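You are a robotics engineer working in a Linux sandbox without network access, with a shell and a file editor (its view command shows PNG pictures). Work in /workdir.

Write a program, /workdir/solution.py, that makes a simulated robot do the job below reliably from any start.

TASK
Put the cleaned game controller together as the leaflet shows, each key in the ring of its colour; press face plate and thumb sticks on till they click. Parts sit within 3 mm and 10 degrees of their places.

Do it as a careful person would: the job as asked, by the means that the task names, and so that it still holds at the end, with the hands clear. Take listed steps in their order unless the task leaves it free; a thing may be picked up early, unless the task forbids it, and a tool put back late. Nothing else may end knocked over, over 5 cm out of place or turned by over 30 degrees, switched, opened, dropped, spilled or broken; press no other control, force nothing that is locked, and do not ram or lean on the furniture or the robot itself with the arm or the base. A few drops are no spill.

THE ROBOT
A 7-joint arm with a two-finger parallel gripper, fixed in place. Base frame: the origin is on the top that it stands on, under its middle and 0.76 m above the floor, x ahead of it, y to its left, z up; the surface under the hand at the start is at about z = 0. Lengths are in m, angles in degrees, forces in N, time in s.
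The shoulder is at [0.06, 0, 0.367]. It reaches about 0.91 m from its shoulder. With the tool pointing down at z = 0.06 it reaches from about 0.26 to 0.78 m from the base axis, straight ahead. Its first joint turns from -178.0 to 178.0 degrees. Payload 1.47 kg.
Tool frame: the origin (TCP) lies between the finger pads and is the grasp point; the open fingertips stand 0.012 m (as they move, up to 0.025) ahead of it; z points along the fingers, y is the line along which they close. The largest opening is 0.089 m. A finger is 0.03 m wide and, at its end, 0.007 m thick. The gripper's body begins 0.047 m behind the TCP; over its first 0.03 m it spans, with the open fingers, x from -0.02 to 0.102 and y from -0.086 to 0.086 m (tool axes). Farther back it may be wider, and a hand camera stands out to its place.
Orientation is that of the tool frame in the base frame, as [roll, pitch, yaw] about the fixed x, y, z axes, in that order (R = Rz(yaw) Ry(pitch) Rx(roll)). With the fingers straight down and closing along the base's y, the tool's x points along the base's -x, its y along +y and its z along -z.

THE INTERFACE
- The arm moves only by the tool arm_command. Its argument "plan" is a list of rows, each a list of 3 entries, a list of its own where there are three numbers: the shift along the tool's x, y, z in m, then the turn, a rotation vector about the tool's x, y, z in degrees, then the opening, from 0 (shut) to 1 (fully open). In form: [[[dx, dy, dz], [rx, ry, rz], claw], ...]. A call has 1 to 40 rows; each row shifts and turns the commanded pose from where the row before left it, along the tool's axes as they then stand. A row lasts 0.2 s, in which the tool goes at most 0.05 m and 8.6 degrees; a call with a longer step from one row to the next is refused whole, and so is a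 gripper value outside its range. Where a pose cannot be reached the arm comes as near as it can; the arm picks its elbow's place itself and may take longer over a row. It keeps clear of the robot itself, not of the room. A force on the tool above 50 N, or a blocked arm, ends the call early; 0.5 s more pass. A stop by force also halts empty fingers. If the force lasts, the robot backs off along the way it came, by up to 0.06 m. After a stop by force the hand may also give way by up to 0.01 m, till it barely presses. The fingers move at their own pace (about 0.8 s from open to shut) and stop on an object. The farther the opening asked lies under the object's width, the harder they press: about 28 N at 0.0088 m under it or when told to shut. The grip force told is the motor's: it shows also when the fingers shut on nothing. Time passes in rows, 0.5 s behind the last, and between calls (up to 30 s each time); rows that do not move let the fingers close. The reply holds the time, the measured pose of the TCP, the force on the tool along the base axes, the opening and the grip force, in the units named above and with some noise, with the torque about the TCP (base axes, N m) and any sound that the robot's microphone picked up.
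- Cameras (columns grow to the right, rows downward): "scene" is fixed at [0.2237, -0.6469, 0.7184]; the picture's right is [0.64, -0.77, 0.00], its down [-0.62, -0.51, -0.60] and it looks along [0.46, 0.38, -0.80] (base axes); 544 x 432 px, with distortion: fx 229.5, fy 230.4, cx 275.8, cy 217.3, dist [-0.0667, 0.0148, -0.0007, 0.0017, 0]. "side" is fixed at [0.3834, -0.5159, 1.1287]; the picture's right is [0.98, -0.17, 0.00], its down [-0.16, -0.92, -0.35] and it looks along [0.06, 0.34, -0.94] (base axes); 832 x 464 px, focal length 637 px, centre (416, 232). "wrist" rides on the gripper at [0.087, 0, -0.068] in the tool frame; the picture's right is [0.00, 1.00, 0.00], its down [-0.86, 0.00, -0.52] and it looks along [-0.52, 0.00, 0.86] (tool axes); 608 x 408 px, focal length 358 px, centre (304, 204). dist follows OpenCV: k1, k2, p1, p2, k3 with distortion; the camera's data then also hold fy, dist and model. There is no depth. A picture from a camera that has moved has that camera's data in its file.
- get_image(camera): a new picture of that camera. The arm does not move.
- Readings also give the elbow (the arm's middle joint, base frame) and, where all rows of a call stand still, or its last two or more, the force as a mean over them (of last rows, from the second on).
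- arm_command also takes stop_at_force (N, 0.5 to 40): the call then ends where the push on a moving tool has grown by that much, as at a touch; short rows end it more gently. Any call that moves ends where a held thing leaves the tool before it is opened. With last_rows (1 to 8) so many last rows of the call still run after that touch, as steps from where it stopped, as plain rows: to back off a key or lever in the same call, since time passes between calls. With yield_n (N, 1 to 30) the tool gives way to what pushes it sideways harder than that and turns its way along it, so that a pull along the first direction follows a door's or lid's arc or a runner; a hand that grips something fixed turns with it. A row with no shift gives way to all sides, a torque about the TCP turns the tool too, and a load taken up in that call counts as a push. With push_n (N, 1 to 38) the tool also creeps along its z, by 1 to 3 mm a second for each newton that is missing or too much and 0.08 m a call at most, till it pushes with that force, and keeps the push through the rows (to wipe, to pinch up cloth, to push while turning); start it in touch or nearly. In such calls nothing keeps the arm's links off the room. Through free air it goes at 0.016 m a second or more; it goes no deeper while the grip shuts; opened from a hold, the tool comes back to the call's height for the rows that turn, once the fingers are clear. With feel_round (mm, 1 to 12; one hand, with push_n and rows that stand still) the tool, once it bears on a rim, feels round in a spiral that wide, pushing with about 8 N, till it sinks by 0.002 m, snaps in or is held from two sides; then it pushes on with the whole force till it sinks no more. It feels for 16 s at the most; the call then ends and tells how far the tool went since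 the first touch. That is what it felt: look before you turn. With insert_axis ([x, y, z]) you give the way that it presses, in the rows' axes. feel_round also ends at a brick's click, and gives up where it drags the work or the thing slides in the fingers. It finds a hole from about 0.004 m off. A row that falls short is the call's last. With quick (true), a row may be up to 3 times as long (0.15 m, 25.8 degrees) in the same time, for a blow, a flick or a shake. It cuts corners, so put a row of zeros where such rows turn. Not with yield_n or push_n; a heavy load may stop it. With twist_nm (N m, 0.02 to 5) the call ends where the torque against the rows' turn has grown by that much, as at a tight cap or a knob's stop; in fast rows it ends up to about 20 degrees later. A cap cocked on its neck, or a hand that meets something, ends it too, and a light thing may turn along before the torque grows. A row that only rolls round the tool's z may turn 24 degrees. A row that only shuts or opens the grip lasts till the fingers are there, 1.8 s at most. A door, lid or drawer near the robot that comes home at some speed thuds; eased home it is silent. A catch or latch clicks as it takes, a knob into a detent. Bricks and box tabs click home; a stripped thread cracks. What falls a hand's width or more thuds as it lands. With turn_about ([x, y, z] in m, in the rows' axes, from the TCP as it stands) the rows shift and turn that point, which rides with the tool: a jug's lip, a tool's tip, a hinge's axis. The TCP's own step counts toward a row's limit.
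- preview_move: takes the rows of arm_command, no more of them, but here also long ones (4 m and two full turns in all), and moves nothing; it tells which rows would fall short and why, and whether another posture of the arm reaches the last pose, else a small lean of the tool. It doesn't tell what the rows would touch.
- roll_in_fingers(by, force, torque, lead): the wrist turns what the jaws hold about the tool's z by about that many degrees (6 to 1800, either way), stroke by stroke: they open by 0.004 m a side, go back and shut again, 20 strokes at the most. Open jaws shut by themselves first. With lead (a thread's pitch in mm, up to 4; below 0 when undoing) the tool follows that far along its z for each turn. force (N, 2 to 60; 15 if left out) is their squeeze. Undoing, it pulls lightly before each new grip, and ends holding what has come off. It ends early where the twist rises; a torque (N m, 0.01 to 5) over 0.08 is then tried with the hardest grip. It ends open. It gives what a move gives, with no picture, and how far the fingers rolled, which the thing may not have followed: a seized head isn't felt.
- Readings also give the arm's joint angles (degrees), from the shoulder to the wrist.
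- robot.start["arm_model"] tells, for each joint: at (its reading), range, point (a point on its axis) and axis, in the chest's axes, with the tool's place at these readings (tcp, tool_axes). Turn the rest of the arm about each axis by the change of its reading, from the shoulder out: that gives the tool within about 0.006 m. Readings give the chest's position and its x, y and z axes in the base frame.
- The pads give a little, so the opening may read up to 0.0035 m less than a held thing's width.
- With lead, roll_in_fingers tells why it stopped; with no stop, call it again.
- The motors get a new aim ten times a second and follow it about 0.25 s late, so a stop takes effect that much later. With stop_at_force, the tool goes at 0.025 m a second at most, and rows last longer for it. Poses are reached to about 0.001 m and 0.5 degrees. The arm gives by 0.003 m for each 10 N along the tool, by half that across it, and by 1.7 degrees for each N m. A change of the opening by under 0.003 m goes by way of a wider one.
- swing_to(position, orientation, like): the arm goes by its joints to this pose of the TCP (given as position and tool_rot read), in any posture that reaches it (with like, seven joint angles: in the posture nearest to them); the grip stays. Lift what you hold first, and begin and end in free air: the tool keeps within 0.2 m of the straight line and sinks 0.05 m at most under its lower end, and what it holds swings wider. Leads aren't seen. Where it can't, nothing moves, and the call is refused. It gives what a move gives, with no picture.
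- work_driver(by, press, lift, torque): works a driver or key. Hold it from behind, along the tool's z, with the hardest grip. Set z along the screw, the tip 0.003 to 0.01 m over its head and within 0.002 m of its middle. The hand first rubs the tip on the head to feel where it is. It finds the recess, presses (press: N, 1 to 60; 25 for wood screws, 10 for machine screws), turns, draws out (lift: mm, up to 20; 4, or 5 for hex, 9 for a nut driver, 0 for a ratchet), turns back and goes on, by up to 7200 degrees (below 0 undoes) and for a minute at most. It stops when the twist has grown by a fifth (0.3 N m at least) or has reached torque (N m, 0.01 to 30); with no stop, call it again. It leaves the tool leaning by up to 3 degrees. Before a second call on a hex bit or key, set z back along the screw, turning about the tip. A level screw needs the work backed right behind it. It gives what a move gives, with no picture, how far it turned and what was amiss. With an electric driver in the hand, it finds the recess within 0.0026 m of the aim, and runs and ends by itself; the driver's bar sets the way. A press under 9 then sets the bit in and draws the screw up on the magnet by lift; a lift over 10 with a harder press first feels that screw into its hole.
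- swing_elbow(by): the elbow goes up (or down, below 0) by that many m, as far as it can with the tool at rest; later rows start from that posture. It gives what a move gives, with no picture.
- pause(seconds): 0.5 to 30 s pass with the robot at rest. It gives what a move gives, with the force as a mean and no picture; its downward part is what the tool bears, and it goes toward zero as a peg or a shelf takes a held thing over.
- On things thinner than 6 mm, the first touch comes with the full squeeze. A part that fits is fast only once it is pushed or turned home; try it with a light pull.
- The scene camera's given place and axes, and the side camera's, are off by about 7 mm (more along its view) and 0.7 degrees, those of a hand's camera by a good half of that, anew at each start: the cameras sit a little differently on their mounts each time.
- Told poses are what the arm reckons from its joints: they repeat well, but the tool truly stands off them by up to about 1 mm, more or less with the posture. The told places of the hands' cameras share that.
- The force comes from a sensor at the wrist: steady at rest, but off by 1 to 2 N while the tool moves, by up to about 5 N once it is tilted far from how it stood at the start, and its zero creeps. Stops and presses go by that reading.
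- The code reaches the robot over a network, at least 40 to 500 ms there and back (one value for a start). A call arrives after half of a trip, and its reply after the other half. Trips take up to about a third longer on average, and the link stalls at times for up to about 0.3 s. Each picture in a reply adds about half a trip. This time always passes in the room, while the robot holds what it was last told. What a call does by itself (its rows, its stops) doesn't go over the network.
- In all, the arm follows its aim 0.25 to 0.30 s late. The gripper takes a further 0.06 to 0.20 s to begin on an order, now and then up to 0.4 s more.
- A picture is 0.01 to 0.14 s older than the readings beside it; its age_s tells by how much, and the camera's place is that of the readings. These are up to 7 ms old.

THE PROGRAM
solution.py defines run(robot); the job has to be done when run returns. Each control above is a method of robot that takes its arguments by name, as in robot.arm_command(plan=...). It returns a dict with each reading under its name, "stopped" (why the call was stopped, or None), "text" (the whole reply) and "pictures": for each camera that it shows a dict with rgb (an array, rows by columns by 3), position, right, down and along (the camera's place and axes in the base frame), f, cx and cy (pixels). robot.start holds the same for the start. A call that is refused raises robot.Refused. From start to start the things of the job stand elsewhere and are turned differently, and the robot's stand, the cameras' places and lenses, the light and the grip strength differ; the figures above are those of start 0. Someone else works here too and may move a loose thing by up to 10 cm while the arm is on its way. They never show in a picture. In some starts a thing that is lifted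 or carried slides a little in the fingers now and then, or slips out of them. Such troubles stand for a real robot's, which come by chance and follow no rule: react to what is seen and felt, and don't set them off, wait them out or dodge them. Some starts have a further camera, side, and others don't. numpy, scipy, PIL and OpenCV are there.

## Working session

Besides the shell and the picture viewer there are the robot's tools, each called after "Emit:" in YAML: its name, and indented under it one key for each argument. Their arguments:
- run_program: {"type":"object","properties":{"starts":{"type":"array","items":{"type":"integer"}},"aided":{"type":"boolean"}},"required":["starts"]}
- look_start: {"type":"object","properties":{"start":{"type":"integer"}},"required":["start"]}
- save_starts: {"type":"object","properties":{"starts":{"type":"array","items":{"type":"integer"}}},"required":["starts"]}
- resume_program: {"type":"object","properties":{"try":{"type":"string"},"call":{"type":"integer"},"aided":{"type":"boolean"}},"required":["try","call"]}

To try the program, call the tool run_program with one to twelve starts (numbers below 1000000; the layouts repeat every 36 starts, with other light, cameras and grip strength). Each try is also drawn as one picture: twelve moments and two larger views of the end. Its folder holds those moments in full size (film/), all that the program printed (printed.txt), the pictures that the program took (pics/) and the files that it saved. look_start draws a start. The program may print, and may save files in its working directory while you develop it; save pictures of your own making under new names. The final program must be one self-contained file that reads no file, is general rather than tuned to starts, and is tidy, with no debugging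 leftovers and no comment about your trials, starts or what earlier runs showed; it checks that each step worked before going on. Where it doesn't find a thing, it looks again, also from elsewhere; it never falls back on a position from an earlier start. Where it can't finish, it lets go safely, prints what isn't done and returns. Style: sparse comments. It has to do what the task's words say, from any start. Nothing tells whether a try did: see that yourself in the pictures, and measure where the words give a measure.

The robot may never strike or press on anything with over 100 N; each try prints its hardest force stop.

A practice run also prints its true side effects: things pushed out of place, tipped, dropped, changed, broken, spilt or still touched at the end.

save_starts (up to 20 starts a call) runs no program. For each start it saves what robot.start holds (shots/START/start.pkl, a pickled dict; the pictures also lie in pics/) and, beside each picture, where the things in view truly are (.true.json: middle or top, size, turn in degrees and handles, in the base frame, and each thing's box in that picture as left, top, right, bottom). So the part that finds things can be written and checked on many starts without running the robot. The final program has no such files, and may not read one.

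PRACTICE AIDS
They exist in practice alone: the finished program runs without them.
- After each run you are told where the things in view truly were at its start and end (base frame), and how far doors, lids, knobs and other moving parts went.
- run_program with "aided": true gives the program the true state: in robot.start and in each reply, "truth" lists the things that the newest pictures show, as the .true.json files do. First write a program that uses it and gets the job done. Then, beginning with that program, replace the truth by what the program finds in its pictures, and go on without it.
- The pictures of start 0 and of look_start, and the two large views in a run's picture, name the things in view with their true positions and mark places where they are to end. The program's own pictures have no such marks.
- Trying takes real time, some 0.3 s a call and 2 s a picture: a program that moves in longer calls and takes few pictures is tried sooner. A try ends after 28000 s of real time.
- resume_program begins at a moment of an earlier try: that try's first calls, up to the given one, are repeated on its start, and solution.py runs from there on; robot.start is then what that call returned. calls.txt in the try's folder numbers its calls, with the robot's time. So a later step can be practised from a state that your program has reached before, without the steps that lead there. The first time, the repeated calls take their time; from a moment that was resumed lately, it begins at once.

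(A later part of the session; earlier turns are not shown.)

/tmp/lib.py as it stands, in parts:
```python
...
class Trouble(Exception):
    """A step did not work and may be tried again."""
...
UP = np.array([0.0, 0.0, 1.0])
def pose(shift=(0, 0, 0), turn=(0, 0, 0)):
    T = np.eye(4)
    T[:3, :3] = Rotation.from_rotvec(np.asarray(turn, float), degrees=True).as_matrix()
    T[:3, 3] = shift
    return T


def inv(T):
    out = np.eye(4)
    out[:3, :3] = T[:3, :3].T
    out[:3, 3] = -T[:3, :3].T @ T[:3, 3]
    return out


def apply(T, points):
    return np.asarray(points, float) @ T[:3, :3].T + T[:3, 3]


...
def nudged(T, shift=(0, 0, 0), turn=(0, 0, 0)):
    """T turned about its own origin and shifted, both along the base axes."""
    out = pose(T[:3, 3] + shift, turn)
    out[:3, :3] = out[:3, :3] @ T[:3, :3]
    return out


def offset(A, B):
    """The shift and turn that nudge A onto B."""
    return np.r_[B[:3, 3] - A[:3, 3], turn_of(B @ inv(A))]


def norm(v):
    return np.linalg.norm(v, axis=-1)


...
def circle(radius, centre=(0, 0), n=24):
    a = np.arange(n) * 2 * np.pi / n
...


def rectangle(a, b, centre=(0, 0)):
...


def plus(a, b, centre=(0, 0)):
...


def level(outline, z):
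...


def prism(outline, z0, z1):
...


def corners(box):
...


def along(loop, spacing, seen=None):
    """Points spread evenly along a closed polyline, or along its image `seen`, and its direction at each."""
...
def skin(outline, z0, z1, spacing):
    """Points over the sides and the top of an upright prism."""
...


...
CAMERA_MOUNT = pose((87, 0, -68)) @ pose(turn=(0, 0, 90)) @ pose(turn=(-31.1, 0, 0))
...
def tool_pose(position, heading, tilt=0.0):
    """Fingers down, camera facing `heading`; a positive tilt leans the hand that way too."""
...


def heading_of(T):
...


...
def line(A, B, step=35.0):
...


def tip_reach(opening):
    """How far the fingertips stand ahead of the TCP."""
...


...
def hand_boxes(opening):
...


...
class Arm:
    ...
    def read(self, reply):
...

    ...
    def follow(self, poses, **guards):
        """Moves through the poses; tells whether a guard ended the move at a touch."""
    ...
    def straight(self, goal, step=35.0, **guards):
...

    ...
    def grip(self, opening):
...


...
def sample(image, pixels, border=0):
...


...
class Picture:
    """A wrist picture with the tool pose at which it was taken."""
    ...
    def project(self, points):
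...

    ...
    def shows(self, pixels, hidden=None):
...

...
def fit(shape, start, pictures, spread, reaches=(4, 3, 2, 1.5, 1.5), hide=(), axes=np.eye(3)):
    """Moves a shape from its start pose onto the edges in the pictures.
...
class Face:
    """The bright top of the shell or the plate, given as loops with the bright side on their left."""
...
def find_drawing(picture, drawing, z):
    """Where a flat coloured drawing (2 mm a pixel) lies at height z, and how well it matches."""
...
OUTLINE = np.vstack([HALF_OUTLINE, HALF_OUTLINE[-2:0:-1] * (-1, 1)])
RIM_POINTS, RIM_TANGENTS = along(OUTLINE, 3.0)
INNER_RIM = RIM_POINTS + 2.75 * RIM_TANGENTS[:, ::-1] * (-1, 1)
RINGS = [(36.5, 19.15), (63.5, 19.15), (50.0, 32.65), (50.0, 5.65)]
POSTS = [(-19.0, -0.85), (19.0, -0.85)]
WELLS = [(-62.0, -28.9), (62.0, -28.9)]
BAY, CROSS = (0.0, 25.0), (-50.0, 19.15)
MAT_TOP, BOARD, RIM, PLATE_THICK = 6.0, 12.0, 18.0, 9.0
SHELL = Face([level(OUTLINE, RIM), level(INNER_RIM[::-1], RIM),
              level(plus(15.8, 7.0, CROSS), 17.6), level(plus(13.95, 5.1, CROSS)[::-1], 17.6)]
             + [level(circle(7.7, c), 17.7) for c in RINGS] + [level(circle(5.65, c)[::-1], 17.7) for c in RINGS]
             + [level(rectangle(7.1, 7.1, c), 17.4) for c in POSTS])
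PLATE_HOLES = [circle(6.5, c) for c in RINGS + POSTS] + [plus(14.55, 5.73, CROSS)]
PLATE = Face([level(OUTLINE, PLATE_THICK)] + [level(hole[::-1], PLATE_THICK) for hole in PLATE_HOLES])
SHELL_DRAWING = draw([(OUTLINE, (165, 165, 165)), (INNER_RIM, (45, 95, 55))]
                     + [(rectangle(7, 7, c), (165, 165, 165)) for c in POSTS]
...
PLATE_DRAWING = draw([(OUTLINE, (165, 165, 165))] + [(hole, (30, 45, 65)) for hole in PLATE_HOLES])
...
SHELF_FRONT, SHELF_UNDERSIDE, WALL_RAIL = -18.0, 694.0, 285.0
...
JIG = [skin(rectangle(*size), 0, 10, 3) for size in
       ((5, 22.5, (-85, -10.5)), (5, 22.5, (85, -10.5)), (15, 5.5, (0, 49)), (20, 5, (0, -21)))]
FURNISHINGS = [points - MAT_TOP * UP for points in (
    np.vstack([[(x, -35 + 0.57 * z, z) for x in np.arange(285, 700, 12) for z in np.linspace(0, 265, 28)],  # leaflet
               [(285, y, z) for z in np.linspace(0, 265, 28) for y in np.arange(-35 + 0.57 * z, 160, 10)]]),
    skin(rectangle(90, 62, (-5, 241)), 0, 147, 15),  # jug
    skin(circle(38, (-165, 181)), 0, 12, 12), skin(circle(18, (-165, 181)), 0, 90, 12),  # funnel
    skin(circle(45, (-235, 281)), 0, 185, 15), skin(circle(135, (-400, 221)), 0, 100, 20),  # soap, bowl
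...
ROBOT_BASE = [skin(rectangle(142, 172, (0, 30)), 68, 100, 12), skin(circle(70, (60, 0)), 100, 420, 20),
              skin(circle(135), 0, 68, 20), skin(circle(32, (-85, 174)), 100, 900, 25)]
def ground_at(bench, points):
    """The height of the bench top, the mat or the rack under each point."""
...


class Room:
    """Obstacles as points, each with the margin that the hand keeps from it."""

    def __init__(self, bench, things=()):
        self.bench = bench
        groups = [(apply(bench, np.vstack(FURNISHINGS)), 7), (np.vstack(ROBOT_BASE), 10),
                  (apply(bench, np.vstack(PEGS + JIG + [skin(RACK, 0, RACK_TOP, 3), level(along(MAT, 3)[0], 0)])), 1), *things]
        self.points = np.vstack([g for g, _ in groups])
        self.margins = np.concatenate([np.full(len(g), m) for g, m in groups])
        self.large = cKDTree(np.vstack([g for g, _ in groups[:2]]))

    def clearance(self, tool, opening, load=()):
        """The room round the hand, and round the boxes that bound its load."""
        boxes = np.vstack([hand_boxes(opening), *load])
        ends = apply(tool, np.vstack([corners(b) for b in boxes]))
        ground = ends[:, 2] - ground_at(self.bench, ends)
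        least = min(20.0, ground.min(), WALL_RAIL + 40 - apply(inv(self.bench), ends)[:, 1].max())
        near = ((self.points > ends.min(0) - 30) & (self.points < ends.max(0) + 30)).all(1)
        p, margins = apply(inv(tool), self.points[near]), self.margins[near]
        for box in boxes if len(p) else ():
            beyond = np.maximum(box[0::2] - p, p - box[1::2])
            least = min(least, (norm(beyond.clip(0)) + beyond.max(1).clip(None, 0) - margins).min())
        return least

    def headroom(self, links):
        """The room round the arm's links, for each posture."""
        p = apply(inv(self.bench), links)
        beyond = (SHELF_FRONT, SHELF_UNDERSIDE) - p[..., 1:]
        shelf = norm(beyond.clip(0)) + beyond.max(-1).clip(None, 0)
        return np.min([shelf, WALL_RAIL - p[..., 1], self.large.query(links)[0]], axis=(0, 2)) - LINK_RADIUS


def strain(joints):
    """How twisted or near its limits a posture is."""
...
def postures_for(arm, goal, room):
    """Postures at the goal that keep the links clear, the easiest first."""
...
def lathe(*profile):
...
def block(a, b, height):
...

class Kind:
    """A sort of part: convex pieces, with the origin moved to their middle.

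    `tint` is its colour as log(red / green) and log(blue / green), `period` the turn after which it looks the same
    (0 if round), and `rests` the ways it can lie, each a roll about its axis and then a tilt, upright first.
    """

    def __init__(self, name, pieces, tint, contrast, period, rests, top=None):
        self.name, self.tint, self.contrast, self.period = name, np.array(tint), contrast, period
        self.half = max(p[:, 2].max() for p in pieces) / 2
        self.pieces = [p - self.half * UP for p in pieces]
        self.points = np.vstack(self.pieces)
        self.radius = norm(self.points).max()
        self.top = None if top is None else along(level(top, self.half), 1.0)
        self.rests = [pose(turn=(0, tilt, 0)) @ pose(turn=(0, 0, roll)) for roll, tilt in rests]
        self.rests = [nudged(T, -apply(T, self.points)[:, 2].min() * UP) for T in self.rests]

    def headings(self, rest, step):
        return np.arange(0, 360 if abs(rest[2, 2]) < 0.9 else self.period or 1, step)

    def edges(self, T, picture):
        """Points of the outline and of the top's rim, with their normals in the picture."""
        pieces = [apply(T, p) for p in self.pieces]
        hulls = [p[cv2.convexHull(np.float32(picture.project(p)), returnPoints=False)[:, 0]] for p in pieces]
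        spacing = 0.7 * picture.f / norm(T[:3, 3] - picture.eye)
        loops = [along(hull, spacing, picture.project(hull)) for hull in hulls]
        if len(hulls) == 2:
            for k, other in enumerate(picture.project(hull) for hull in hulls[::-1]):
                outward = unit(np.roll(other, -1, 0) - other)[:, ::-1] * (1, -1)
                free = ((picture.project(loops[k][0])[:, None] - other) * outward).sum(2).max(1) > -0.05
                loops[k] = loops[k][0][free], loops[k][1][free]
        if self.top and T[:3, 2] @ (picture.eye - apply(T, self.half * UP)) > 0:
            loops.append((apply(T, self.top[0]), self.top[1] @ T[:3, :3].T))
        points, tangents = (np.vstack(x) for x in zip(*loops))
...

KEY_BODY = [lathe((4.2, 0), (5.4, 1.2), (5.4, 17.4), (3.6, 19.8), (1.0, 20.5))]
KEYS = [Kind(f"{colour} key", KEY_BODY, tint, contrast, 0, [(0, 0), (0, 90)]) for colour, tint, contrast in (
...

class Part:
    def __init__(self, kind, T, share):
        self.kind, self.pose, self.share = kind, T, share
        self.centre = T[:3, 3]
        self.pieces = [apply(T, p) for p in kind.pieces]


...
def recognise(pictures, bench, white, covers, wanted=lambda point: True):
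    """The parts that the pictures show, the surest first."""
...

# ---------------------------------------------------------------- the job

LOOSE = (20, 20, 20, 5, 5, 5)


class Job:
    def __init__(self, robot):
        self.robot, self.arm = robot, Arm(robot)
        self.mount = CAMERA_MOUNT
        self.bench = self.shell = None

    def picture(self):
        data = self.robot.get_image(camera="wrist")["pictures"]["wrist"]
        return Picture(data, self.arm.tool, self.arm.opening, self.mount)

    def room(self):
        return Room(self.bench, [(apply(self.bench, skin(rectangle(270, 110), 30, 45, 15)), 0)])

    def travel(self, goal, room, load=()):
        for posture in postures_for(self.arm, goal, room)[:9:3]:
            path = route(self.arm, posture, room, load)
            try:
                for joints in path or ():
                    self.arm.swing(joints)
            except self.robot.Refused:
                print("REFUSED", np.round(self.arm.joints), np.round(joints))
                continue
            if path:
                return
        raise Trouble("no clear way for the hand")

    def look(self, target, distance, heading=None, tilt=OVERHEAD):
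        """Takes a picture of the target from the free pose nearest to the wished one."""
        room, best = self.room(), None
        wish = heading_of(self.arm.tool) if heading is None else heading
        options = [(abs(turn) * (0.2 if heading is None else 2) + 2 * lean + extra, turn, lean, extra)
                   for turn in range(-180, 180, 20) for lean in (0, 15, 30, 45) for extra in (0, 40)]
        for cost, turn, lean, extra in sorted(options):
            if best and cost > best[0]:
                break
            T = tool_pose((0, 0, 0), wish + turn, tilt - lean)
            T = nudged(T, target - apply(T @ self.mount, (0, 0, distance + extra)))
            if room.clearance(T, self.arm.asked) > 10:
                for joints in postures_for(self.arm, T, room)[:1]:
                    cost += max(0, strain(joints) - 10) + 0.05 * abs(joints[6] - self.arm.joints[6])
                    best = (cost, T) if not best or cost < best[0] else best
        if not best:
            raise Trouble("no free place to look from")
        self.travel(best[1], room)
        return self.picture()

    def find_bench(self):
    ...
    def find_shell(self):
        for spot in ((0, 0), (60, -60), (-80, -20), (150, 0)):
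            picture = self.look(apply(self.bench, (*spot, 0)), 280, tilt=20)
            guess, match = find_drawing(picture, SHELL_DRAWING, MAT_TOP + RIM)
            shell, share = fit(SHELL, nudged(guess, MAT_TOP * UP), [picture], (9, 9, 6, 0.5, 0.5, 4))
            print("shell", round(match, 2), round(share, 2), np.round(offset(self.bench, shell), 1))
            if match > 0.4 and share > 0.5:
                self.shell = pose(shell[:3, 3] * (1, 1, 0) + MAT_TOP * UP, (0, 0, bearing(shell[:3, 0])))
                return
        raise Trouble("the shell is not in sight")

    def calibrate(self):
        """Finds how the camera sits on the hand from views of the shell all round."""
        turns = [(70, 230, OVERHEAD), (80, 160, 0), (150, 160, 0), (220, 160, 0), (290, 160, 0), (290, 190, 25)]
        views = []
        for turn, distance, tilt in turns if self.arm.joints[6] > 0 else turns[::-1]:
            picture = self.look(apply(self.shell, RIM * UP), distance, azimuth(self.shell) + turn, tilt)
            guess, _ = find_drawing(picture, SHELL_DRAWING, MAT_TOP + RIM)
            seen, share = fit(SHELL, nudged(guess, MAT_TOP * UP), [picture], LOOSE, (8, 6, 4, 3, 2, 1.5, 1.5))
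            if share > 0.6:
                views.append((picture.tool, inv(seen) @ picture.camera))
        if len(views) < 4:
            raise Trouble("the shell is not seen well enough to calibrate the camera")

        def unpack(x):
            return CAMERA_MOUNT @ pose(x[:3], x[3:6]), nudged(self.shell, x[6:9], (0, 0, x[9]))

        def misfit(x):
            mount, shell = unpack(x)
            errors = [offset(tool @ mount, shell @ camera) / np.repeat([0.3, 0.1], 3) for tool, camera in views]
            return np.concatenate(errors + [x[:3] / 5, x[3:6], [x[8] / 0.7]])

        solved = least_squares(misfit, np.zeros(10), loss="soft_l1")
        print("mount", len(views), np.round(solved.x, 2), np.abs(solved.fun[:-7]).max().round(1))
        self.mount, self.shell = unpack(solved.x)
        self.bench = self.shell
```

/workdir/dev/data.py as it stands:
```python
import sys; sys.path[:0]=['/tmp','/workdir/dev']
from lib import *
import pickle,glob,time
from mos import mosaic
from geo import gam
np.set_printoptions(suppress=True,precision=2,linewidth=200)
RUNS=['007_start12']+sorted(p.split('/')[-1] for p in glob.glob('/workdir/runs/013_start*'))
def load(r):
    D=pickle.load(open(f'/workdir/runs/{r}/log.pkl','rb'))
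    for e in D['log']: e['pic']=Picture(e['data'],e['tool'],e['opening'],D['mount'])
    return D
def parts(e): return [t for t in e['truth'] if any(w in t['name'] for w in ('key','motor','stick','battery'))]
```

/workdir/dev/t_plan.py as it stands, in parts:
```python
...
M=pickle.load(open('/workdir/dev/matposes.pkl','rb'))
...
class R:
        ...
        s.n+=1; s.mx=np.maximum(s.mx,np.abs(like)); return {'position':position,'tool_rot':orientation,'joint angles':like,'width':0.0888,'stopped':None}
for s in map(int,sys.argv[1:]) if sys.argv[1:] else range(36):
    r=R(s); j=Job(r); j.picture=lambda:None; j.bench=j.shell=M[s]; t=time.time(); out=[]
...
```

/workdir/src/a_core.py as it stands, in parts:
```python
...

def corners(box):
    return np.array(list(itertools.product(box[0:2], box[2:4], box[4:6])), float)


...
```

```bash
cd /workdir; python - <<'E'
p='src/c_things.py'; s=open(p).read()
s=s.replace('''PLATE_HOLES = [circle(6.5, c) for c in RINGS + POSTS] + [plus(14.55, 5.73, CROSS)]
PLATE = Face([level(OUTLINE, PLATE_THICK)] + [level(hole[::-1], PLATE_THICK) for hole in PLATE_HOLES])
''','''SHELL_SOLID = np.vstack([skin(OUTLINE, 0, BOARD, 3)] + [skin(circle(2, c, 8), 17, 31, 2) for c in POSTS]
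                        + [nudged_points for nudged_points in (SHELL.points, SHELL.points - 3 * UP)])
PLATE_HOLES = [circle(6.5, c) for c in RINGS + POSTS] + [plus(14.55, 5.73, CROSS)]
PLATE_FACE = Face([level(loop, PLATE_THICK / 2) for loop in [OUTLINE] + [hole[::-1] for hole in PLATE_HOLES]])
''').replace("[nudged_points for nudged_points in (SHELL.points, SHELL.points - 3 * UP)]","[SHELL.points, SHELL.points - 3 * UP]")
s=s.replace('''    """Obstacles as points, each with the margin that the hand keeps from it."""

    def __init__(self, bench, things=()):
        self.bench = bench
''','''    """Obstacles as points, each with the margin that the hand keeps from it, and a height to stay above."""

    def __init__(self, bench, things, floor=0.0):
        self.bench, self.floor = bench, floor
''')
s=s.replace("ground = ends[:, 2] - ground_at(self.bench, ends)","ground = ends[:, 2] - ground_at(self.bench, ends).clip(self.floor)")
open(p,'w').write(s)

p='src/d_parts.py'; s=open(p).read()
old=s[s.index('class Kind:'):s.index('    def headings(')]
new='''class Kind:
    """A sort of part: convex pieces, with the origin moved to their middle.

    `tint` is its colour as log(red / green) and log(blue / green), `period` the turn after which it looks the same
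    (0 if round), and `rests` the ways it can lie, each a roll about its axis and then a tilt, upright first.
    A grip is the pose of the patch between the pads, its half sizes along x and z, and the part's width there.
    """

    def __init__(self, name, pieces, tint, contrast, period, rests, grips, top=None):
        self.name, self.tint, self.contrast, self.period = name, np.array(tint), contrast, period
        self.half = max(p[:, 2].max() for p in pieces) / 2
        self.pieces = [p - self.half * UP for p in pieces]
        self.points = np.vstack(self.pieces)
        self.radius = norm(self.points).max()
        self.solid = np.vstack([skin(cv2.convexHull(np.float32(p[:, :2]))[:, 0], p[:, 2].min(), p[:, 2].max(), 3)
                                for p in self.pieces])
        self.top = None if top is None else along(level(top, self.half), 1.0)
        self.rests = [pose(turn=(0, tilt, 0)) @ pose(turn=(0, 0, roll)) for roll, tilt in rests]
        self.rests = [self.grounded(T) for T in self.rests]
        self.grips = [(nudged(patch, -self.half * UP), *sizes) for patch, *sizes in grips]
        self.likes = [pose(turn=(0, 0, turn)) for turn in range(0, 360, period or 15)]

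    def grounded(self, T):
        return nudged(T, -apply(T, self.points)[:, 2].min() * UP)

'''
s=s.replace(old,new)
old=s[s.index('KEY_BODY ='):s.index('class Part:')]
new='''class Plate(Kind):
    """The face plate, which is told by its top alone."""

    edges, slope = PLATE_FACE.edges, staticmethod(Face.slope)


KEYS = [Kind(f"{colour} key", [lathe((4.2, 0), (5.4, 1.2), (5.4, 17.4), (3.6, 19.8), (1.0, 20.5))], tint, contrast, 0,
             [(0, 0), (0, 90)], [(pose(9.3 * UP), 0, 8.1, 10.8), (pose(10.25 * UP, (90, 0, 0)), 1, 1, 20.5)])
        for colour, tint, contrast in (("blue", (-0.36, 0.5), 0.28), ("red", (0.86, -0.09), 0.5),
                                       ("yellow", (0.17, -1.07), 0.5), ("green", (-0.64, -0.53), 0.5))]
BATTERY = Kind("battery", [block(17.9, 9.9, 13)], (0.41, -0.84), 0.45, 180, [(0, 0), (90, 90)],
               [(pose(7.1 * UP, 90 * UP), 9.9, 5.9, 35.8), (pose(7.1 * UP), 17.9, 5.9, 19.8)], rectangle(17.9, 9.9))
MOTOR = Kind("motor", [lathe((6.8, 0), (8, 1.2), (8, 11.8), (6.9, 13))], (-0.03, 0), 0.13, 0, [(0, 0), (0, 90)],
             [(pose(6.5 * UP), 0, 5.3, 16), (pose(6.5 * UP, (90, 0, 0)), 4.8, 4.8, 13)], circle(6.9))
CROSS_KEY = Kind("cross key", [block(13.2, 4.45, 20), block(4.45, 13.2, 20)], (-0.04, 0.1), 0.24, 90,
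                 [(0, 0), (0, 90), (45, 90)],
                 [(pose(10.6 * UP), 4.45, 9.4, 26.4), (pose(10.6 * UP, 45 * UP), 6.2, 9.4, 25)], plus(13.2, 4.45))
STICK = Kind("thumb stick", [lathe((4.55, 0), (4.55, 17)), lathe((9.4, 17), (9.4, 24.2), (8.8, 24.9))], (-0.04, 0.1),
             0.24, 0, [(0, 0), (0, 74.5), (0, 180)], [(pose(20.6 * UP), 0, 3.6, 18.8)])
PLATE = Plate("face plate", [prism(OUTLINE, 0, PLATE_THICK)], (0, 0), 0, 360, [(0, 0)],
              [(pose((0, 13.5, 4.5), turn * UP), 12, 4.5, 58.2) for turn in (0, 180)])
PLATE.solid = skin(OUTLINE, -PLATE.half, PLATE.half, 3)
KINDS = [*KEYS, BATTERY, MOTOR, CROSS_KEY, STICK]


'''
s=s.replace(old,new)
open(p,'w').write(s)
E
cat > src/e_holds.py <<'E'


# ---------------------------------------------------------------- choosing a hold

PICK_GAP, RELEASE_GAP = 10.0, 5.0  # how much wider than the part the fingers open


class Hold:
    """A way to hold a part: `tool` is the tool's pose in the part's frame, `doubt` how little of it the pads cover."""

    def __init__(self, grip, pitch, aside, deep):
        patch, across, high, self.width = grip
        tip = tip_reach(self.width)
        self.tool = patch @ tool_pose((0, 0, 0), 0, pitch) @ pose((-aside, 0, deep - tip))
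        x, z = np.meshgrid(np.linspace(-across, across, 9), np.linspace(-high, high, 33))
        x, _, z = apply(inv(self.tool) @ patch, np.c_[x.ravel(), np.zeros(x.size), z.ravel()]).T
        covered = (np.abs(x) < 13.5) & (z < tip - 1.7) & (z > tip - 24)
        span = np.ptp(x[covered]) / 4 + np.ptp(z[covered]) if covered.any() else 0
        self.doubt = 60 / span + 0.15 * abs(aside) + 0.05 * abs(pitch) if span > 2.5 else np.inf


def choose_hold(arm, part, goals, pitches, pick_room, goal_room):
    """The best hold that takes a part to one of the goals, each a pose and its cost.

    Gives the hold and the part's poses, turned to suit the hold, at both ends; None if no hold is clear at both.
    """
    strains = {}

    def cost_at(T, room, openings):
        tilt, roll = np.degrees(np.arctan2(T[2, 0], -T[2, 2])), np.degrees(np.arcsin(abs(T[2, 1])))
        if not -37 < tilt < 67 or roll > 23 or any(room.clearance(T, opening) < 0 for opening in openings):
            return np.inf
        place = tuple(np.round(np.r_[T[:3, 3] / 40, T[:3, 1:3].ravel() * 8]))
        if place not in strains:
            strains[place] = min(strain(postures_for(arm, T, room)[:1]), default=np.inf)
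        spare = min(room.clearance(nudged(T, 4 * UP), opening) for opening in openings)
        return 1.5 * max(0, 4 - spare) ** 2 + strains[place] / 3 + 0.2 * roll

    def best_end(hold, options, room, gap):
        ends = [(cost + cost_at(T @ like @ hold.tool, room, (hold.width + gap, hold.width)), T @ like)
                for T, cost in options for like in part.kind.likes]
        return min(ends, key=lambda end: end[0])

    holds = [Hold(*way) for way in itertools.product(part.kind.grips, pitches, (0, 3, -3, 7, -7, 10.5, -10.5),
                                                     np.arange(-3, 13, 1.0))]
    least, best = np.inf, None
    for hold in sorted(holds, key=lambda hold: hold.doubt):
        if hold.doubt >= least:
            break
        cost, source = best_end(hold, [(part.pose, hold.doubt)], pick_room, PICK_GAP)
        if cost < least:
            extra, goal = best_end(hold, goals, goal_room, RELEASE_GAP)
            if cost + extra < least:
                least, best = cost + extra, (hold, source, goal)
    return best
E
cat src/[a-z]_*.py > /tmp/lib.py; cd dev; python -c "
from data import *
print(len(SHELL_SOLID),[len(k.solid) for k in KINDS],len(PLATE.solid))"
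```

```text
4514 [289, 289, 289, 289, 312, 266, 480, 449] 2381
```

```bash
cd /workdir; python - <<'E'
p='src/f_job.py'; s=open(p).read()
head=s[:s.index('class Job:')]
keep=s[s.index('    def travel('):]
keep=keep.replace('''                print("REFUSED", np.round(self.arm.joints), np.round(joints))
''','').replace('''            print("shell", round(match, 2), round(share, 2), np.round(offset(self.bench, shell), 1))
''','').replace('''        print("mount", len(views), np.round(solved.x, 2), np.abs(solved.fun[:-7]).max().round(1))
''','')
keep=keep.replace("room, best = self.room(), None","room, best = self.room(floor=SAFE_HEIGHT), None")
keep=keep.replace('''                views.append((picture.tool, inv(seen) @ picture.camera))
''','''                views.append((picture.tool, inv(seen) @ picture.camera))
                rim = picture.project(apply(seen, level((RIM_POINTS + INNER_RIM) / 2, RIM)))
                whites.append(np.median(sample(picture.rgb, rim[None, picture.shows(rim)])[0], 0))
''').replace("        views = []\n","        views, whites = [], []\n").replace("        self.bench = self.shell\n","        self.bench, self.white = self.shell, np.median(whites, 0)\n")
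new='''

# ---------------------------------------------------------------- the job

LOOSE = (20, 20, 20, 5, 5, 5)
SAFE_HEIGHT = 39.0  # over the posts and any loose part
SURVEY = [(190, 40), (240, -170), (20, -170), (-140, 10)]


class Seat:
    """A part's place in the shell, with the heights of its foot where it enters, is let go and is home."""

    def __init__(self, kind, spot, entry, release, home):
        self.kind, self.spot, self.entry, self.release, self.home = kind, spot, entry, release, home

    def at(self, foot):
        return pose((*self.spot, foot + self.kind.half))


SEATS = [Seat(BATTERY, BAY, BOARD, 8.0, 4.2), *(Seat(MOTOR, well, BOARD, 11.5, 4.3) for well in WELLS),
         Seat(CROSS_KEY, CROSS, 17.6, BOARD, BOARD),
         *(Seat(key, ring, 17.7, BOARD, BOARD) for key, ring in zip(KEYS, RINGS)),
         Seat(PLATE, (0, 0), 32.5, RIM, RIM), *(Seat(STICK, post, 31.0, 17.4, 17.4) for post in POSTS)]


class Job:
    def __init__(self, robot):
        self.robot, self.arm = robot, Arm(robot)
        self.mount = CAMERA_MOUNT
        self.bench = self.shell = self.white = None
        self.loose, self.seated = [], []

    def picture(self):
        data = self.robot.get_image(camera="wrist")["pictures"]["wrist"]
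        return Picture(data, self.arm.tool, self.arm.opening, self.mount)

    def room(self, without=None, floor=0.0):
        things = [(apply(self.bench, SHELL_SOLID), 0.3)]
        things += [(apply(p.pose, p.kind.solid), 0.7) for p in self.seated]
        things += [(apply(p.pose, p.kind.solid), 1.5) for p in self.loose if p is not without]
        return Room(self.bench, things, floor)

'''+keep+'''
    def find_plate(self):
        for spot in ((-182, 0), (-200, 60), (-160, -90), (-280, 0)):
            picture = self.look(apply(self.bench, (*spot, 0)), 240, tilt=25)
            guess, match = find_drawing(picture, PLATE_DRAWING, MAT_TOP + PLATE_THICK)
            T, share = fit(PLATE, nudged(guess, (MAT_TOP + PLATE.half) * UP), [picture], (9, 9, 0.5, 0.3, 0.3, 4))
            if share > 0.5:
                self.loose = [p for p in self.loose if p.kind is not PLATE] + [Part(PLATE, T, share)]
                return self.loose[-1]
        raise Trouble("the face plate is not in sight")

    def covers(self):
        fixed = [apply(self.bench, q) for q in FURNISHINGS + JIG + [prism(OUTLINE, 0, RIM)]] + ROBOT_BASE
        return fixed + [q for p in self.seated + self.loose if p.kind is PLATE or p in self.seated for q in p.pieces]

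    def survey(self, spot):
        picture = self.look(apply(self.bench, (*spot, 0)), 300)
        for part in recognise([picture], self.bench, self.white, self.covers()):
            twins = [p for p in self.loose if norm(p.centre - part.centre) < 12 and p.kind is not PLATE]
            if all(not p.sure and p.share < part.share for p in twins):
                self.loose = [p for p in self.loose if p not in twins] + [part]

    def inspect(self, point):
        """Looks closely from two sides and notes what lies round the point."""
        pictures = [self.look(point, 150, tilt=25)]
        pictures.append(self.look(point, 140, heading_of(self.arm.tool), tilt=-5))
        found = recognise(pictures, self.bench, self.white, self.covers(), lambda p: norm((p - point)[:2]) < 65)
        for part in found:
            part.sure = part.share > 0.36
        self.loose = [p for p in self.loose if p.kind is PLATE or norm((p.centre - point)[:2]) > 45
                      and all(norm(p.centre - q.centre) > 12 for q in found)] + found
        return [p for p in found if p.sure]

    def locate(self, kind):
        if kind is PLATE:
            return self.find_plate()
        for spot in [None] + SURVEY:
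            if spot:
                self.survey(spot)
            for lead in sorted((p for p in self.loose if p.kind is kind), key=lambda p: -p.share):
                found = [p for p in self.inspect(lead.centre) if p.kind is kind]
                if found:
                    return min(found, key=lambda p: norm(p.centre - lead.centre))
        raise Trouble(f"no {kind.name} is in sight")

    def above(self, tool, load=()):
        """The tool raised till the hand and its load are at the height for travel."""
        boxes = np.vstack([hand_boxes(self.arm.opening), *load])
        lowest = min(apply(tool, corners(box))[:, 2].min() for box in boxes)
        return nudged(tool, max(0, SAFE_HEIGHT + 10 - lowest) * UP)

    def pick(self, part, hold, source):
        """Takes the part up and gives its pose in the tool's frame."""
        arm, kind = self.arm, part.kind
        arm.grip(hold.width + PICK_GAP)
        self.travel(self.above(source @ hold.tool), self.room(floor=SAFE_HEIGHT))
        self.loose.remove(part)
        seen, share = fit(kind, source, [self.picture()], (2, 2, 0.05, 0.05, 0.05, 3 if kind.period else 0.05))
        print("hover", kind.name, offset(source, seen).round(2), round(share, 2))
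        if share < 0.4 or norm(offset(source, seen)[:3]) > 3:
            raise Trouble(f"the {kind.name} is no longer where it was seen")
        grasp = seen @ hold.tool
        if arm.follow(line(arm.tool, nudged(grasp, 22 * UP), 5) + line(nudged(grasp, 22 * UP), grasp, 2), stop_at_force=5):
            raise Trouble(f"the fingers met something beside the {kind.name}")
        arm.grip(max(0, hold.width - 9))
        print("gripped", round(arm.opening, 1), hold.width, arm.reply["grip_force"], offset(grasp, arm.tool).round(2))
        if not hold.width - 4 < arm.opening < hold.width + 1.5:
            raise Trouble(f"the fingers missed the {kind.name}")
        held = inv(hold.tool)
        held = nudged(held, offset(held, inv(arm.tool) @ seen)[:3] * (1, 0, 1))
        arm.follow(line(arm.tool, nudged(arm.tool, 14 * UP), 4)
                   + line(nudged(arm.tool, 14 * UP), self.above(arm.tool, bounds(kind, held)), 12))
        return held

    def insert(self, seat, hold, held, goal):
        arm, kind = self.arm, seat.kind
        load = bounds(kind, held)
        self.travel(self.above(goal @ inv(held), load), self.room(floor=SAFE_HEIGHT), load)
        picture = self.picture()
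        hide = [apply(arm.tool @ held, p) for p in kind.pieces] + [q for p in self.seated for q in p.pieces]
        shell, share = fit(SHELL, self.shell, [picture], (1.5, 1.5, 0.5, 0.05, 0.05, 0.3), (3, 2, 1.5, 1.5), hide)
        print("shell", offset(self.shell, shell).round(2), round(share, 2))
        seen, share = fit(kind, arm.tool @ held, [picture], (2, 2, 0.1, 0.1, 0.1, 0.1))
        print("in hand", offset(held, inv(arm.tool) @ seen).round(2), round(share, 2))
        tool = shell @ inv(self.shell) @ goal @ inv(held)
        entry = nudged(tool, (seat.entry + 3 - seat.release) * UP)
        end = nudged(tool, -1.5 * UP * (seat.release == seat.home))
        touched = arm.follow(line(arm.tool, entry, 4) + line(entry, end, 1), stop_at_force=5)
        foot = apply(inv(shell) @ arm.tool @ held, -kind.half * UP)
        print("down", touched, (foot - (*seat.spot, 0)).round(2), arm.reply["contact_force"], arm.reply["text"][-300:] if touched else "")
        if foot[2] > seat.release + 2:
            arm.follow([arm.tool] * 3, push_n=10, feel_round=4)
            foot = apply(inv(shell) @ arm.tool @ held, -kind.half * UP)
            print("felt", (foot - (*seat.spot, 0)).round(2), arm.reply["text"])
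        arm.grip(hold.width + RELEASE_GAP)
        arm.straight(self.above(arm.tool), 10)
        self.seated.append(Part(kind, self.shell @ seat.at(seat.home), 1.0))

    def place(self, seat):
        part = self.locate(seat.kind)
        plan = choose_hold(self.arm, part, [(self.shell @ seat.at(seat.release), 0)], (0,), self.room(part), self.room())
        if not plan:
            raise Trouble("no hold")
        hold, source, goal = plan
        print("hold", seat.kind.name, inv(hold.tool)[:3, 3].round(1), round(hold.doubt, 1))
        self.insert(seat, hold, self.pick(part, hold, source), goal)


def bounds(kind, held):
    """The box round a held part, in the tool's frame."""
    points = apply(held, kind.points)
    return [np.c_[points.min(0), points.max(0)].ravel()]
'''
open(p,'w').write(new)
p='src/d_parts.py'; s=open(p).read()
s=s.replace("self.kind, self.pose, self.share = kind, T, share","self.kind, self.pose, self.share, self.sure = kind, T, share, False")
open(p,'w').write(s)
E
cat > dev/x1.py <<'E'

import pickle,time,traceback
def run(robot):
    np.set_printoptions(suppress=True,linewidth=200)
    job = Job(robot)
    job.find_bench(); job.find_shell(); job.calibrate(); job.find_plate()
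    for spot in SURVEY: job.survey(spot)
    print([(p.kind.name,apply(inv(job.bench),p.centre).round().tolist(),round(p.share,2)) for p in job.loose])
    pickle.dump({k:v for k,v in job.__dict__.items() if k in ('mount','shell','white')},open('state.pkl','wb'))
    for seat in SEATS[:8]:
        t=time.process_time()
        try: job.place(seat)
        except Trouble as e:
            print('TROUBLE',e); job.arm.grip(job.arm.opening+8); job.arm.straight(job.above(job.arm.tool),10)
        print('cpu',round(time.process_time()-t,1),'time',job.arm.reply['time'])
    job.look(apply(job.shell,(0,0,18)),170)
    job.look(apply(job.shell,(0,0,18)),170,tilt=0)
E
cat src/[a-z]_*.py dev/x1.py > solution.py; cat src/[a-z]_*.py > /tmp/lib.py; cd dev; cat > t_hold.py <<'E'
from data import *
from t_plan import R,M
E
sed -i 's/^for s in map(int,sys.argv\[1:\]) if sys.argv\[1:\] else range(36):/for s in [] if __name__!="__main__" else map(int,sys.argv[1:]) if sys.argv[1:] else range(36):/' t_plan.py
cat >> t_hold.py <<'E'
np.set_printoptions(suppress=True,precision=1,linewidth=200)
j=Job(R(0)); j.bench=j.shell=M[0]
for seat in SEATS:
    k=seat.kind; t=time.time()
    part=Part(k,j.bench@pose((-182,0,0) if k is PLATE else (220,0,0))@k.rests[0],1); j.loose=[part]
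    plan=choose_hold(j.arm,part,[(j.shell@seat.at(seat.release),0)],(0,),j.room(part),j.room())
    if plan:
        h,s,g=plan; T=inv(j.shell)@g@h.tool
        print(k.name,'u,z',inv(h.tool)[:3,3],'doubt %.1f'%h.doubt,'heading %.0f'%heading_of(T),'tip z %.1f'%(T[2,3]-tip_reach(h.width)),'clear %.1f'%j.room().clearance(g@h.tool,h.width+5),'t %.1f'%(time.time()-t))
    else: print(k.name,None,time.time()-t)
    j.seated.append(Part(k,j.shell@seat.at(seat.home),1))
E
OMP_NUM_THREADS=1 OPENBLAS_NUM_THREADS=1 python t_hold.py
```

```text
battery None 3.2013392448425293
motor None 17.959304571151733
motor None 18.601184606552124
cross key u,z [ 0.   0.  21.7] doubt 4.2 heading -45 tip z 18.6 clear 0.6 t 2.1
blue key u,z [-0.   0.  21.2] doubt 6.6 heading 75 tip z 18.3 clear 0.2 t 15.0
red key u,z [-0.   0.  22.2] doubt 7.4 heading 75 tip z 19.3 clear 0.9 t 17.2
yellow key u,z [-10.5   0.   22.2] doubt 9.0 heading -90 tip z 19.3 clear 0.9 t 29.4
green key u,z [10.5  0.  22.2] doubt 9.0 heading -90 tip z 19.3 clear 0.9 t 33.2
face plate u,z [ 0.  13.5 17.3] doubt 4.7 heading -180 tip z 18.5 clear 2.5 t 1.0
thumb stick u,z [ 0.   0.  23.4] doubt 8.3 heading -15 tip z 28.0 clear 0.4 t 5.2
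thumb stick u,z [ 0.   0.  27.4] doubt 8.3 heading -150 tip z 32.0 clear 3.7 t 4.1/tmp/lib.py:857: RuntimeWarning: invalid value encountered in arcsin
  tilt, roll = np.degrees(np.arctan2(T[2, 0], -T[2, 2])), np.degrees(np.arcsin(abs(T[2, 1])))
```

```bash
cd /workdir; python - <<'E'
p='src/a_core.py'; s=open(p).read()
s=s.replace('''def corners(box):
    return np.array(list(itertools.product(box[0:2], box[2:4], box[4:6])), float)
''','''def corners(boxes):
    """The corners of a box, or of several, each given by its limits along x, y and z."""
    return np.asarray(boxes, float)[..., list(itertools.product((0, 1), (2, 3), (4, 5)))].reshape(-1, 3)
''')
open(p,'w').write(s)
p='src/c_things.py'; s=open(p).read()
old=s[s.index('        self.points = np.vstack([g for g'):s.index('    def headroom(')]
new='''        self.points = np.vstack([g for g, _ in groups]).T.copy()
        self.margins = np.concatenate([np.full(len(g), m) for g, m in groups])
        self.large = cKDTree(np.vstack([g for g, _ in groups[:2]]))

    def clearance(self, tool, opening, load=()):
        """The room round the hand, and round the boxes that bound its load."""
        boxes = np.vstack([hand_boxes(opening), *load])
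        ends = apply(tool, corners(boxes))
        ground = ends[:, 2] - ground_at(self.bench, ends).clip(self.floor)
        least = min(20.0, ground.min(), WALL_RAIL + 40 - apply(inv(self.bench), ends)[:, 1].max())
        near = ((self.points > ends.min(0)[:, None] - 30) & (self.points < ends.max(0)[:, None] + 30)).all(0)
        p, margins = tool[:3, :3].T @ (self.points[:, near] - tool[:3, 3:]), self.margins[near]
        for box in boxes[..., None] if near.any() else ():
            least = min(least, (np.maximum(box[0::2] - p, p - box[1::2]).max(0) - margins).min())
        return least

'''
s=s.replace(old,new); open(p,'w').write(s)
p='src/e_holds.py'; s=open(p).read()
s=s.replace("span > 2.5","span > 2").replace("(0, 3, -3, 7, -7, 10.5, -10.5)","(0, 2, -2, 6, -6, 10.5, -10.5)")
s=s.replace('''np.degrees(np.arcsin(abs(T[2, 1])))
        if not -37 < tilt < 67 or roll > 23 or any(room.clearance(T, opening) < 0 for opening in openings):
''','''60 * abs(T[2, 1])
        if not -37 < tilt < 67 or roll > 23 or any(room.clearance(nudged(T, -UP), gap) < 0 for gap in openings):
''')
open(p,'w').write(s)
p='src/f_job.py'; s=open(p).read()
s=s.replace("BOARD, 11.5, 4.3","BOARD, 12.0, 4.3").replace("lowest = min(apply(tool, corners(box))[:, 2].min() for box in boxes)","lowest = apply(tool, corners(boxes))[:, 2].min()")
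s=s.replace("end = nudged(tool, -1.5 * UP * (seat.release == seat.home))","end = nudged(tool, -2.5 * UP)")
open(p,'w').write(s)
E
cat src/[a-z]_*.py dev/x1.py > solution.py; cat src/[a-z]_*.py > /tmp/lib.py; cd dev; OMP_NUM_THREADS=1 OPENBLAS_NUM_THREADS=1 python t_hold.py
```

```text
battery None 0.2624499797821045
motor u,z [-0.   0.  26.3] doubt 25.9 heading -150 tip z 19.5 clear 1.3 t 1.9
motor u,z [-0.   0.  26.3] doubt 25.9 heading 60 tip z 19.5 clear 1.3 t 1.6
cross key u,z [-2.   0.  22.7] doubt 4.7 heading -45 tip z 19.6 clear 1.6 t 0.3
blue key u,z [-0.   0.  22.2] doubt 7.4 heading -15 tip z 19.3 clear 1.2 t 1.3
red key u,z [-0.   0.  23.2] doubt 8.5 heading 75 tip z 20.3 clear 1.9 t 1.5
yellow key u,z [-10.5   0.   23.2] doubt 10.0 heading -90 tip z 20.3 clear 1.9 t 2.1
green key u,z [-10.5   0.   23.2] doubt 10.0 heading 90 tip z 20.3 clear 1.9 t 2.2
face plate u,z [ 0.  13.5 18.3] doubt 5.2 heading -180 tip z 19.5 clear 2.2 t 0.1
thumb stick u,z [ 0.   0.  27.4] doubt 8.3 heading -15 tip z 32.0 clear 4.4 t 0.6
thumb stick u,z [ 2.   0.  27.4] doubt 8.6 heading -150 tip z 32.0 clear 4.4 t 1.1
```

```bash
cd /workdir/dev; sed -i 's/else (220,0,0))@k.rests/else (220,0,0),(0,0,0 if k is PLATE else 90))@k.rests/' t_hold.py; OMP_NUM_THREADS=1 OPENBLAS_NUM_THREADS=1 python t_hold.py | head -1
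```

```text
battery u,z [ 2.  0. 28.] doubt 10.2 heading -90 tip z 18.1 clear 0.8 t 0.3
```

Emit:
run_program:
  starts: [0]

```text
start 0: the program ran to its end; ended at 349 s after 178 calls; force stops 0; side effects: none; picture: runs/014_start0/film.png
truly, at the start (base frame, m): rumble motor middle [0.274, -0.212, 0.007], turned -74.0 degrees; rumble motor middle [0.434, -0.219, 0.013], turned -41.0 degrees; orange battery middle [0.52, -0.173, 0.013], turned 45.0 degrees; yellow push key middle [0.442, -0.338, 0.01], turned 103.0 degrees; red push key middle [0.491, -0.209, 0.016], turned -60.0 degrees; green push key middle [0.413, -0.319, 0.01], turned -33.0 degrees; blue push key middle [0.423, -0.168, 0.016], turned -45.0 degrees; cross key middle [0.474, -0.256, 0.016], turned 115.0 degrees; face plate middle [0.22, 0.117, 0.011], turned -45.0 degrees; thumb stick middle [0.571, -0.125, 0.018], turned 170.0 degrees; thumb stick middle [0.498, -0.144, 0.018], turned 75.0 degrees; controller shell middle [0.349, -0.011, 0.022], turned -45.0 degrees; blue work mat middle [0.354, -0.007, 0.008], turned -45.0 degrees; kitchen scale tare button middle [0.675, -0.11, 0.019], slid to -0.0 (shut 0.0, open 0.002); measuring jug middle [0.516, 0.163, 0.073], turned -35.0 degrees; kitchen scale middle [0.697, -0.01, 0.009], turned -45.0 degrees
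truly, at the end (base frame, m): 
truly, parts that move: kitchen scale tare button slides from 0 (shut) to 2 (open) mm: -0 at the start, -0 to -0 on the way, -0 at the end; right bench drawer slides from 0 (shut) to 310 (open) mm: 0 at the start, 0 to 0 on the way, 0 at the end; left bench drawer slides from 0 (shut) to 310 (open) mm: 0 at the start, 0 to 0 on the way, 0 at the end
ell [-0.09  0.12  0.7   0.01 -0.   -0.45] 0.37
in hand [-0.1   0.1  -0.01 -0.    0.01  0.  ] 0.47
down True [ 0.1  -0.27 16.59] [-0.2, 0.0, 0.2] ow a turn about the tool's z of: [70.0, -360.0]
chest position: [-0.0002, 0.0, 0.3669]
chest axes: [[1.0, 0.0, 0.0], [0.0, 1.0, 0.0], [0.0, 0.0, 1.0]]
stopped in row 14: the force on the tool changed by as much as was asked; the commanded pose now lies on the row's line, as far along as the tool got
TROUBLE stopped in row 3: it sank and bears again, or is held from two sides; the commanded pose is now the measured one
cpu 4.7 time 257.4
hold yellow key [-0.   0.  23.2] 8.5
hover yellow key [-0.16 -0.05  0.   -0.   -0.   -0.  ] 0.73
gripped 10.7 10.8 22.7 [-0.   -0.05  0.42  0.37  0.22  0.27]
shell [ 0.07  0.91 -0.1   0.    0.01  0.63] 0.87
in hand [ 0.04  0.   -0.    0.    0.    0.  ] 0.7
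down True [ 0.26  0.32 23.17] [0.0, -0.3, 0.0] low a turn about the tool's z of: [360.0, -90.0]
chest position: [-0.0002, 0.0, 0.3669]
chest axes: [[1.0, 0.0, 0.0], [0.0, 1.0, 0.0], [0.0, 0.0, 1.0]]
stopped in row 7: the force on the tool changed by as much as was asked; the commanded pose now lies on the row's line, as far along as the tool got
TROUBLE stopped in row 3: it sank and bears again, or is held from two sides; the commanded pose is now the measured one
cpu 3.3 time 292.8
hold green key [-0.   0.  22.2] 7.4
hover green key [-0.16  0.86  0.    0.    0.   -0.  ] 0.86
gripped 10.7 10.8 21.8 [-0.43 -0.14  0.67  0.03 -0.02  0.12]
shell [-0.51 -0.28 -0.65  0.01  0.01  0.28] 0.25
in hand [-0.47 -0.1  -0.01  0.    0.   -0.  ] 0.52
down True [ 0.47 -0.26 24.76] [-0.3, 0.1, 0.9] low a turn about the tool's z of: [360.0, -70.0]
chest position: [-0.0002, 0.0, 0.3669]
chest axes: [[1.0, 0.0, 0.0], [0.0, 1.0, 0.0], [0.0, 0.0, 1.0]]
stopped in row 7: the force on the tool changed by as much as was asked; the commanded pose now lies on the row's line, as far along as the tool got
felt [-0.17  0.52 24.86] time: 341.5
position: [0.388, -0.0424, 0.0638]
tool_rot: [179.8, 0.5, 149.8]
contact_force: [2.1, 0.2, 7.2]
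mean force: [-1.13, -0.08, 7.52]
moment: [0.1, -0.21, 0.03]
width: 0.0107
grip_force: 21.7
joint angles: [-10.4, 14.7, 2.1, 156.8, -4.1, 8.0, -154.1]
elbow: [0.1838, -0.021, 0.6369]
joints allow a turn about the tool's z of: [360.0, -70.0]
the tool went since the first touch: [-0.0001, 0.0006, 0.0006]
chest position: [-0.0002, 0.0, 0.3669]
chest axes: [[1.0, 0.0, 0.0001], [0.0, 1.0, 0.0], [-0.0001, 0.0, 1.0]]
cpu 2.8 time 344.3
```

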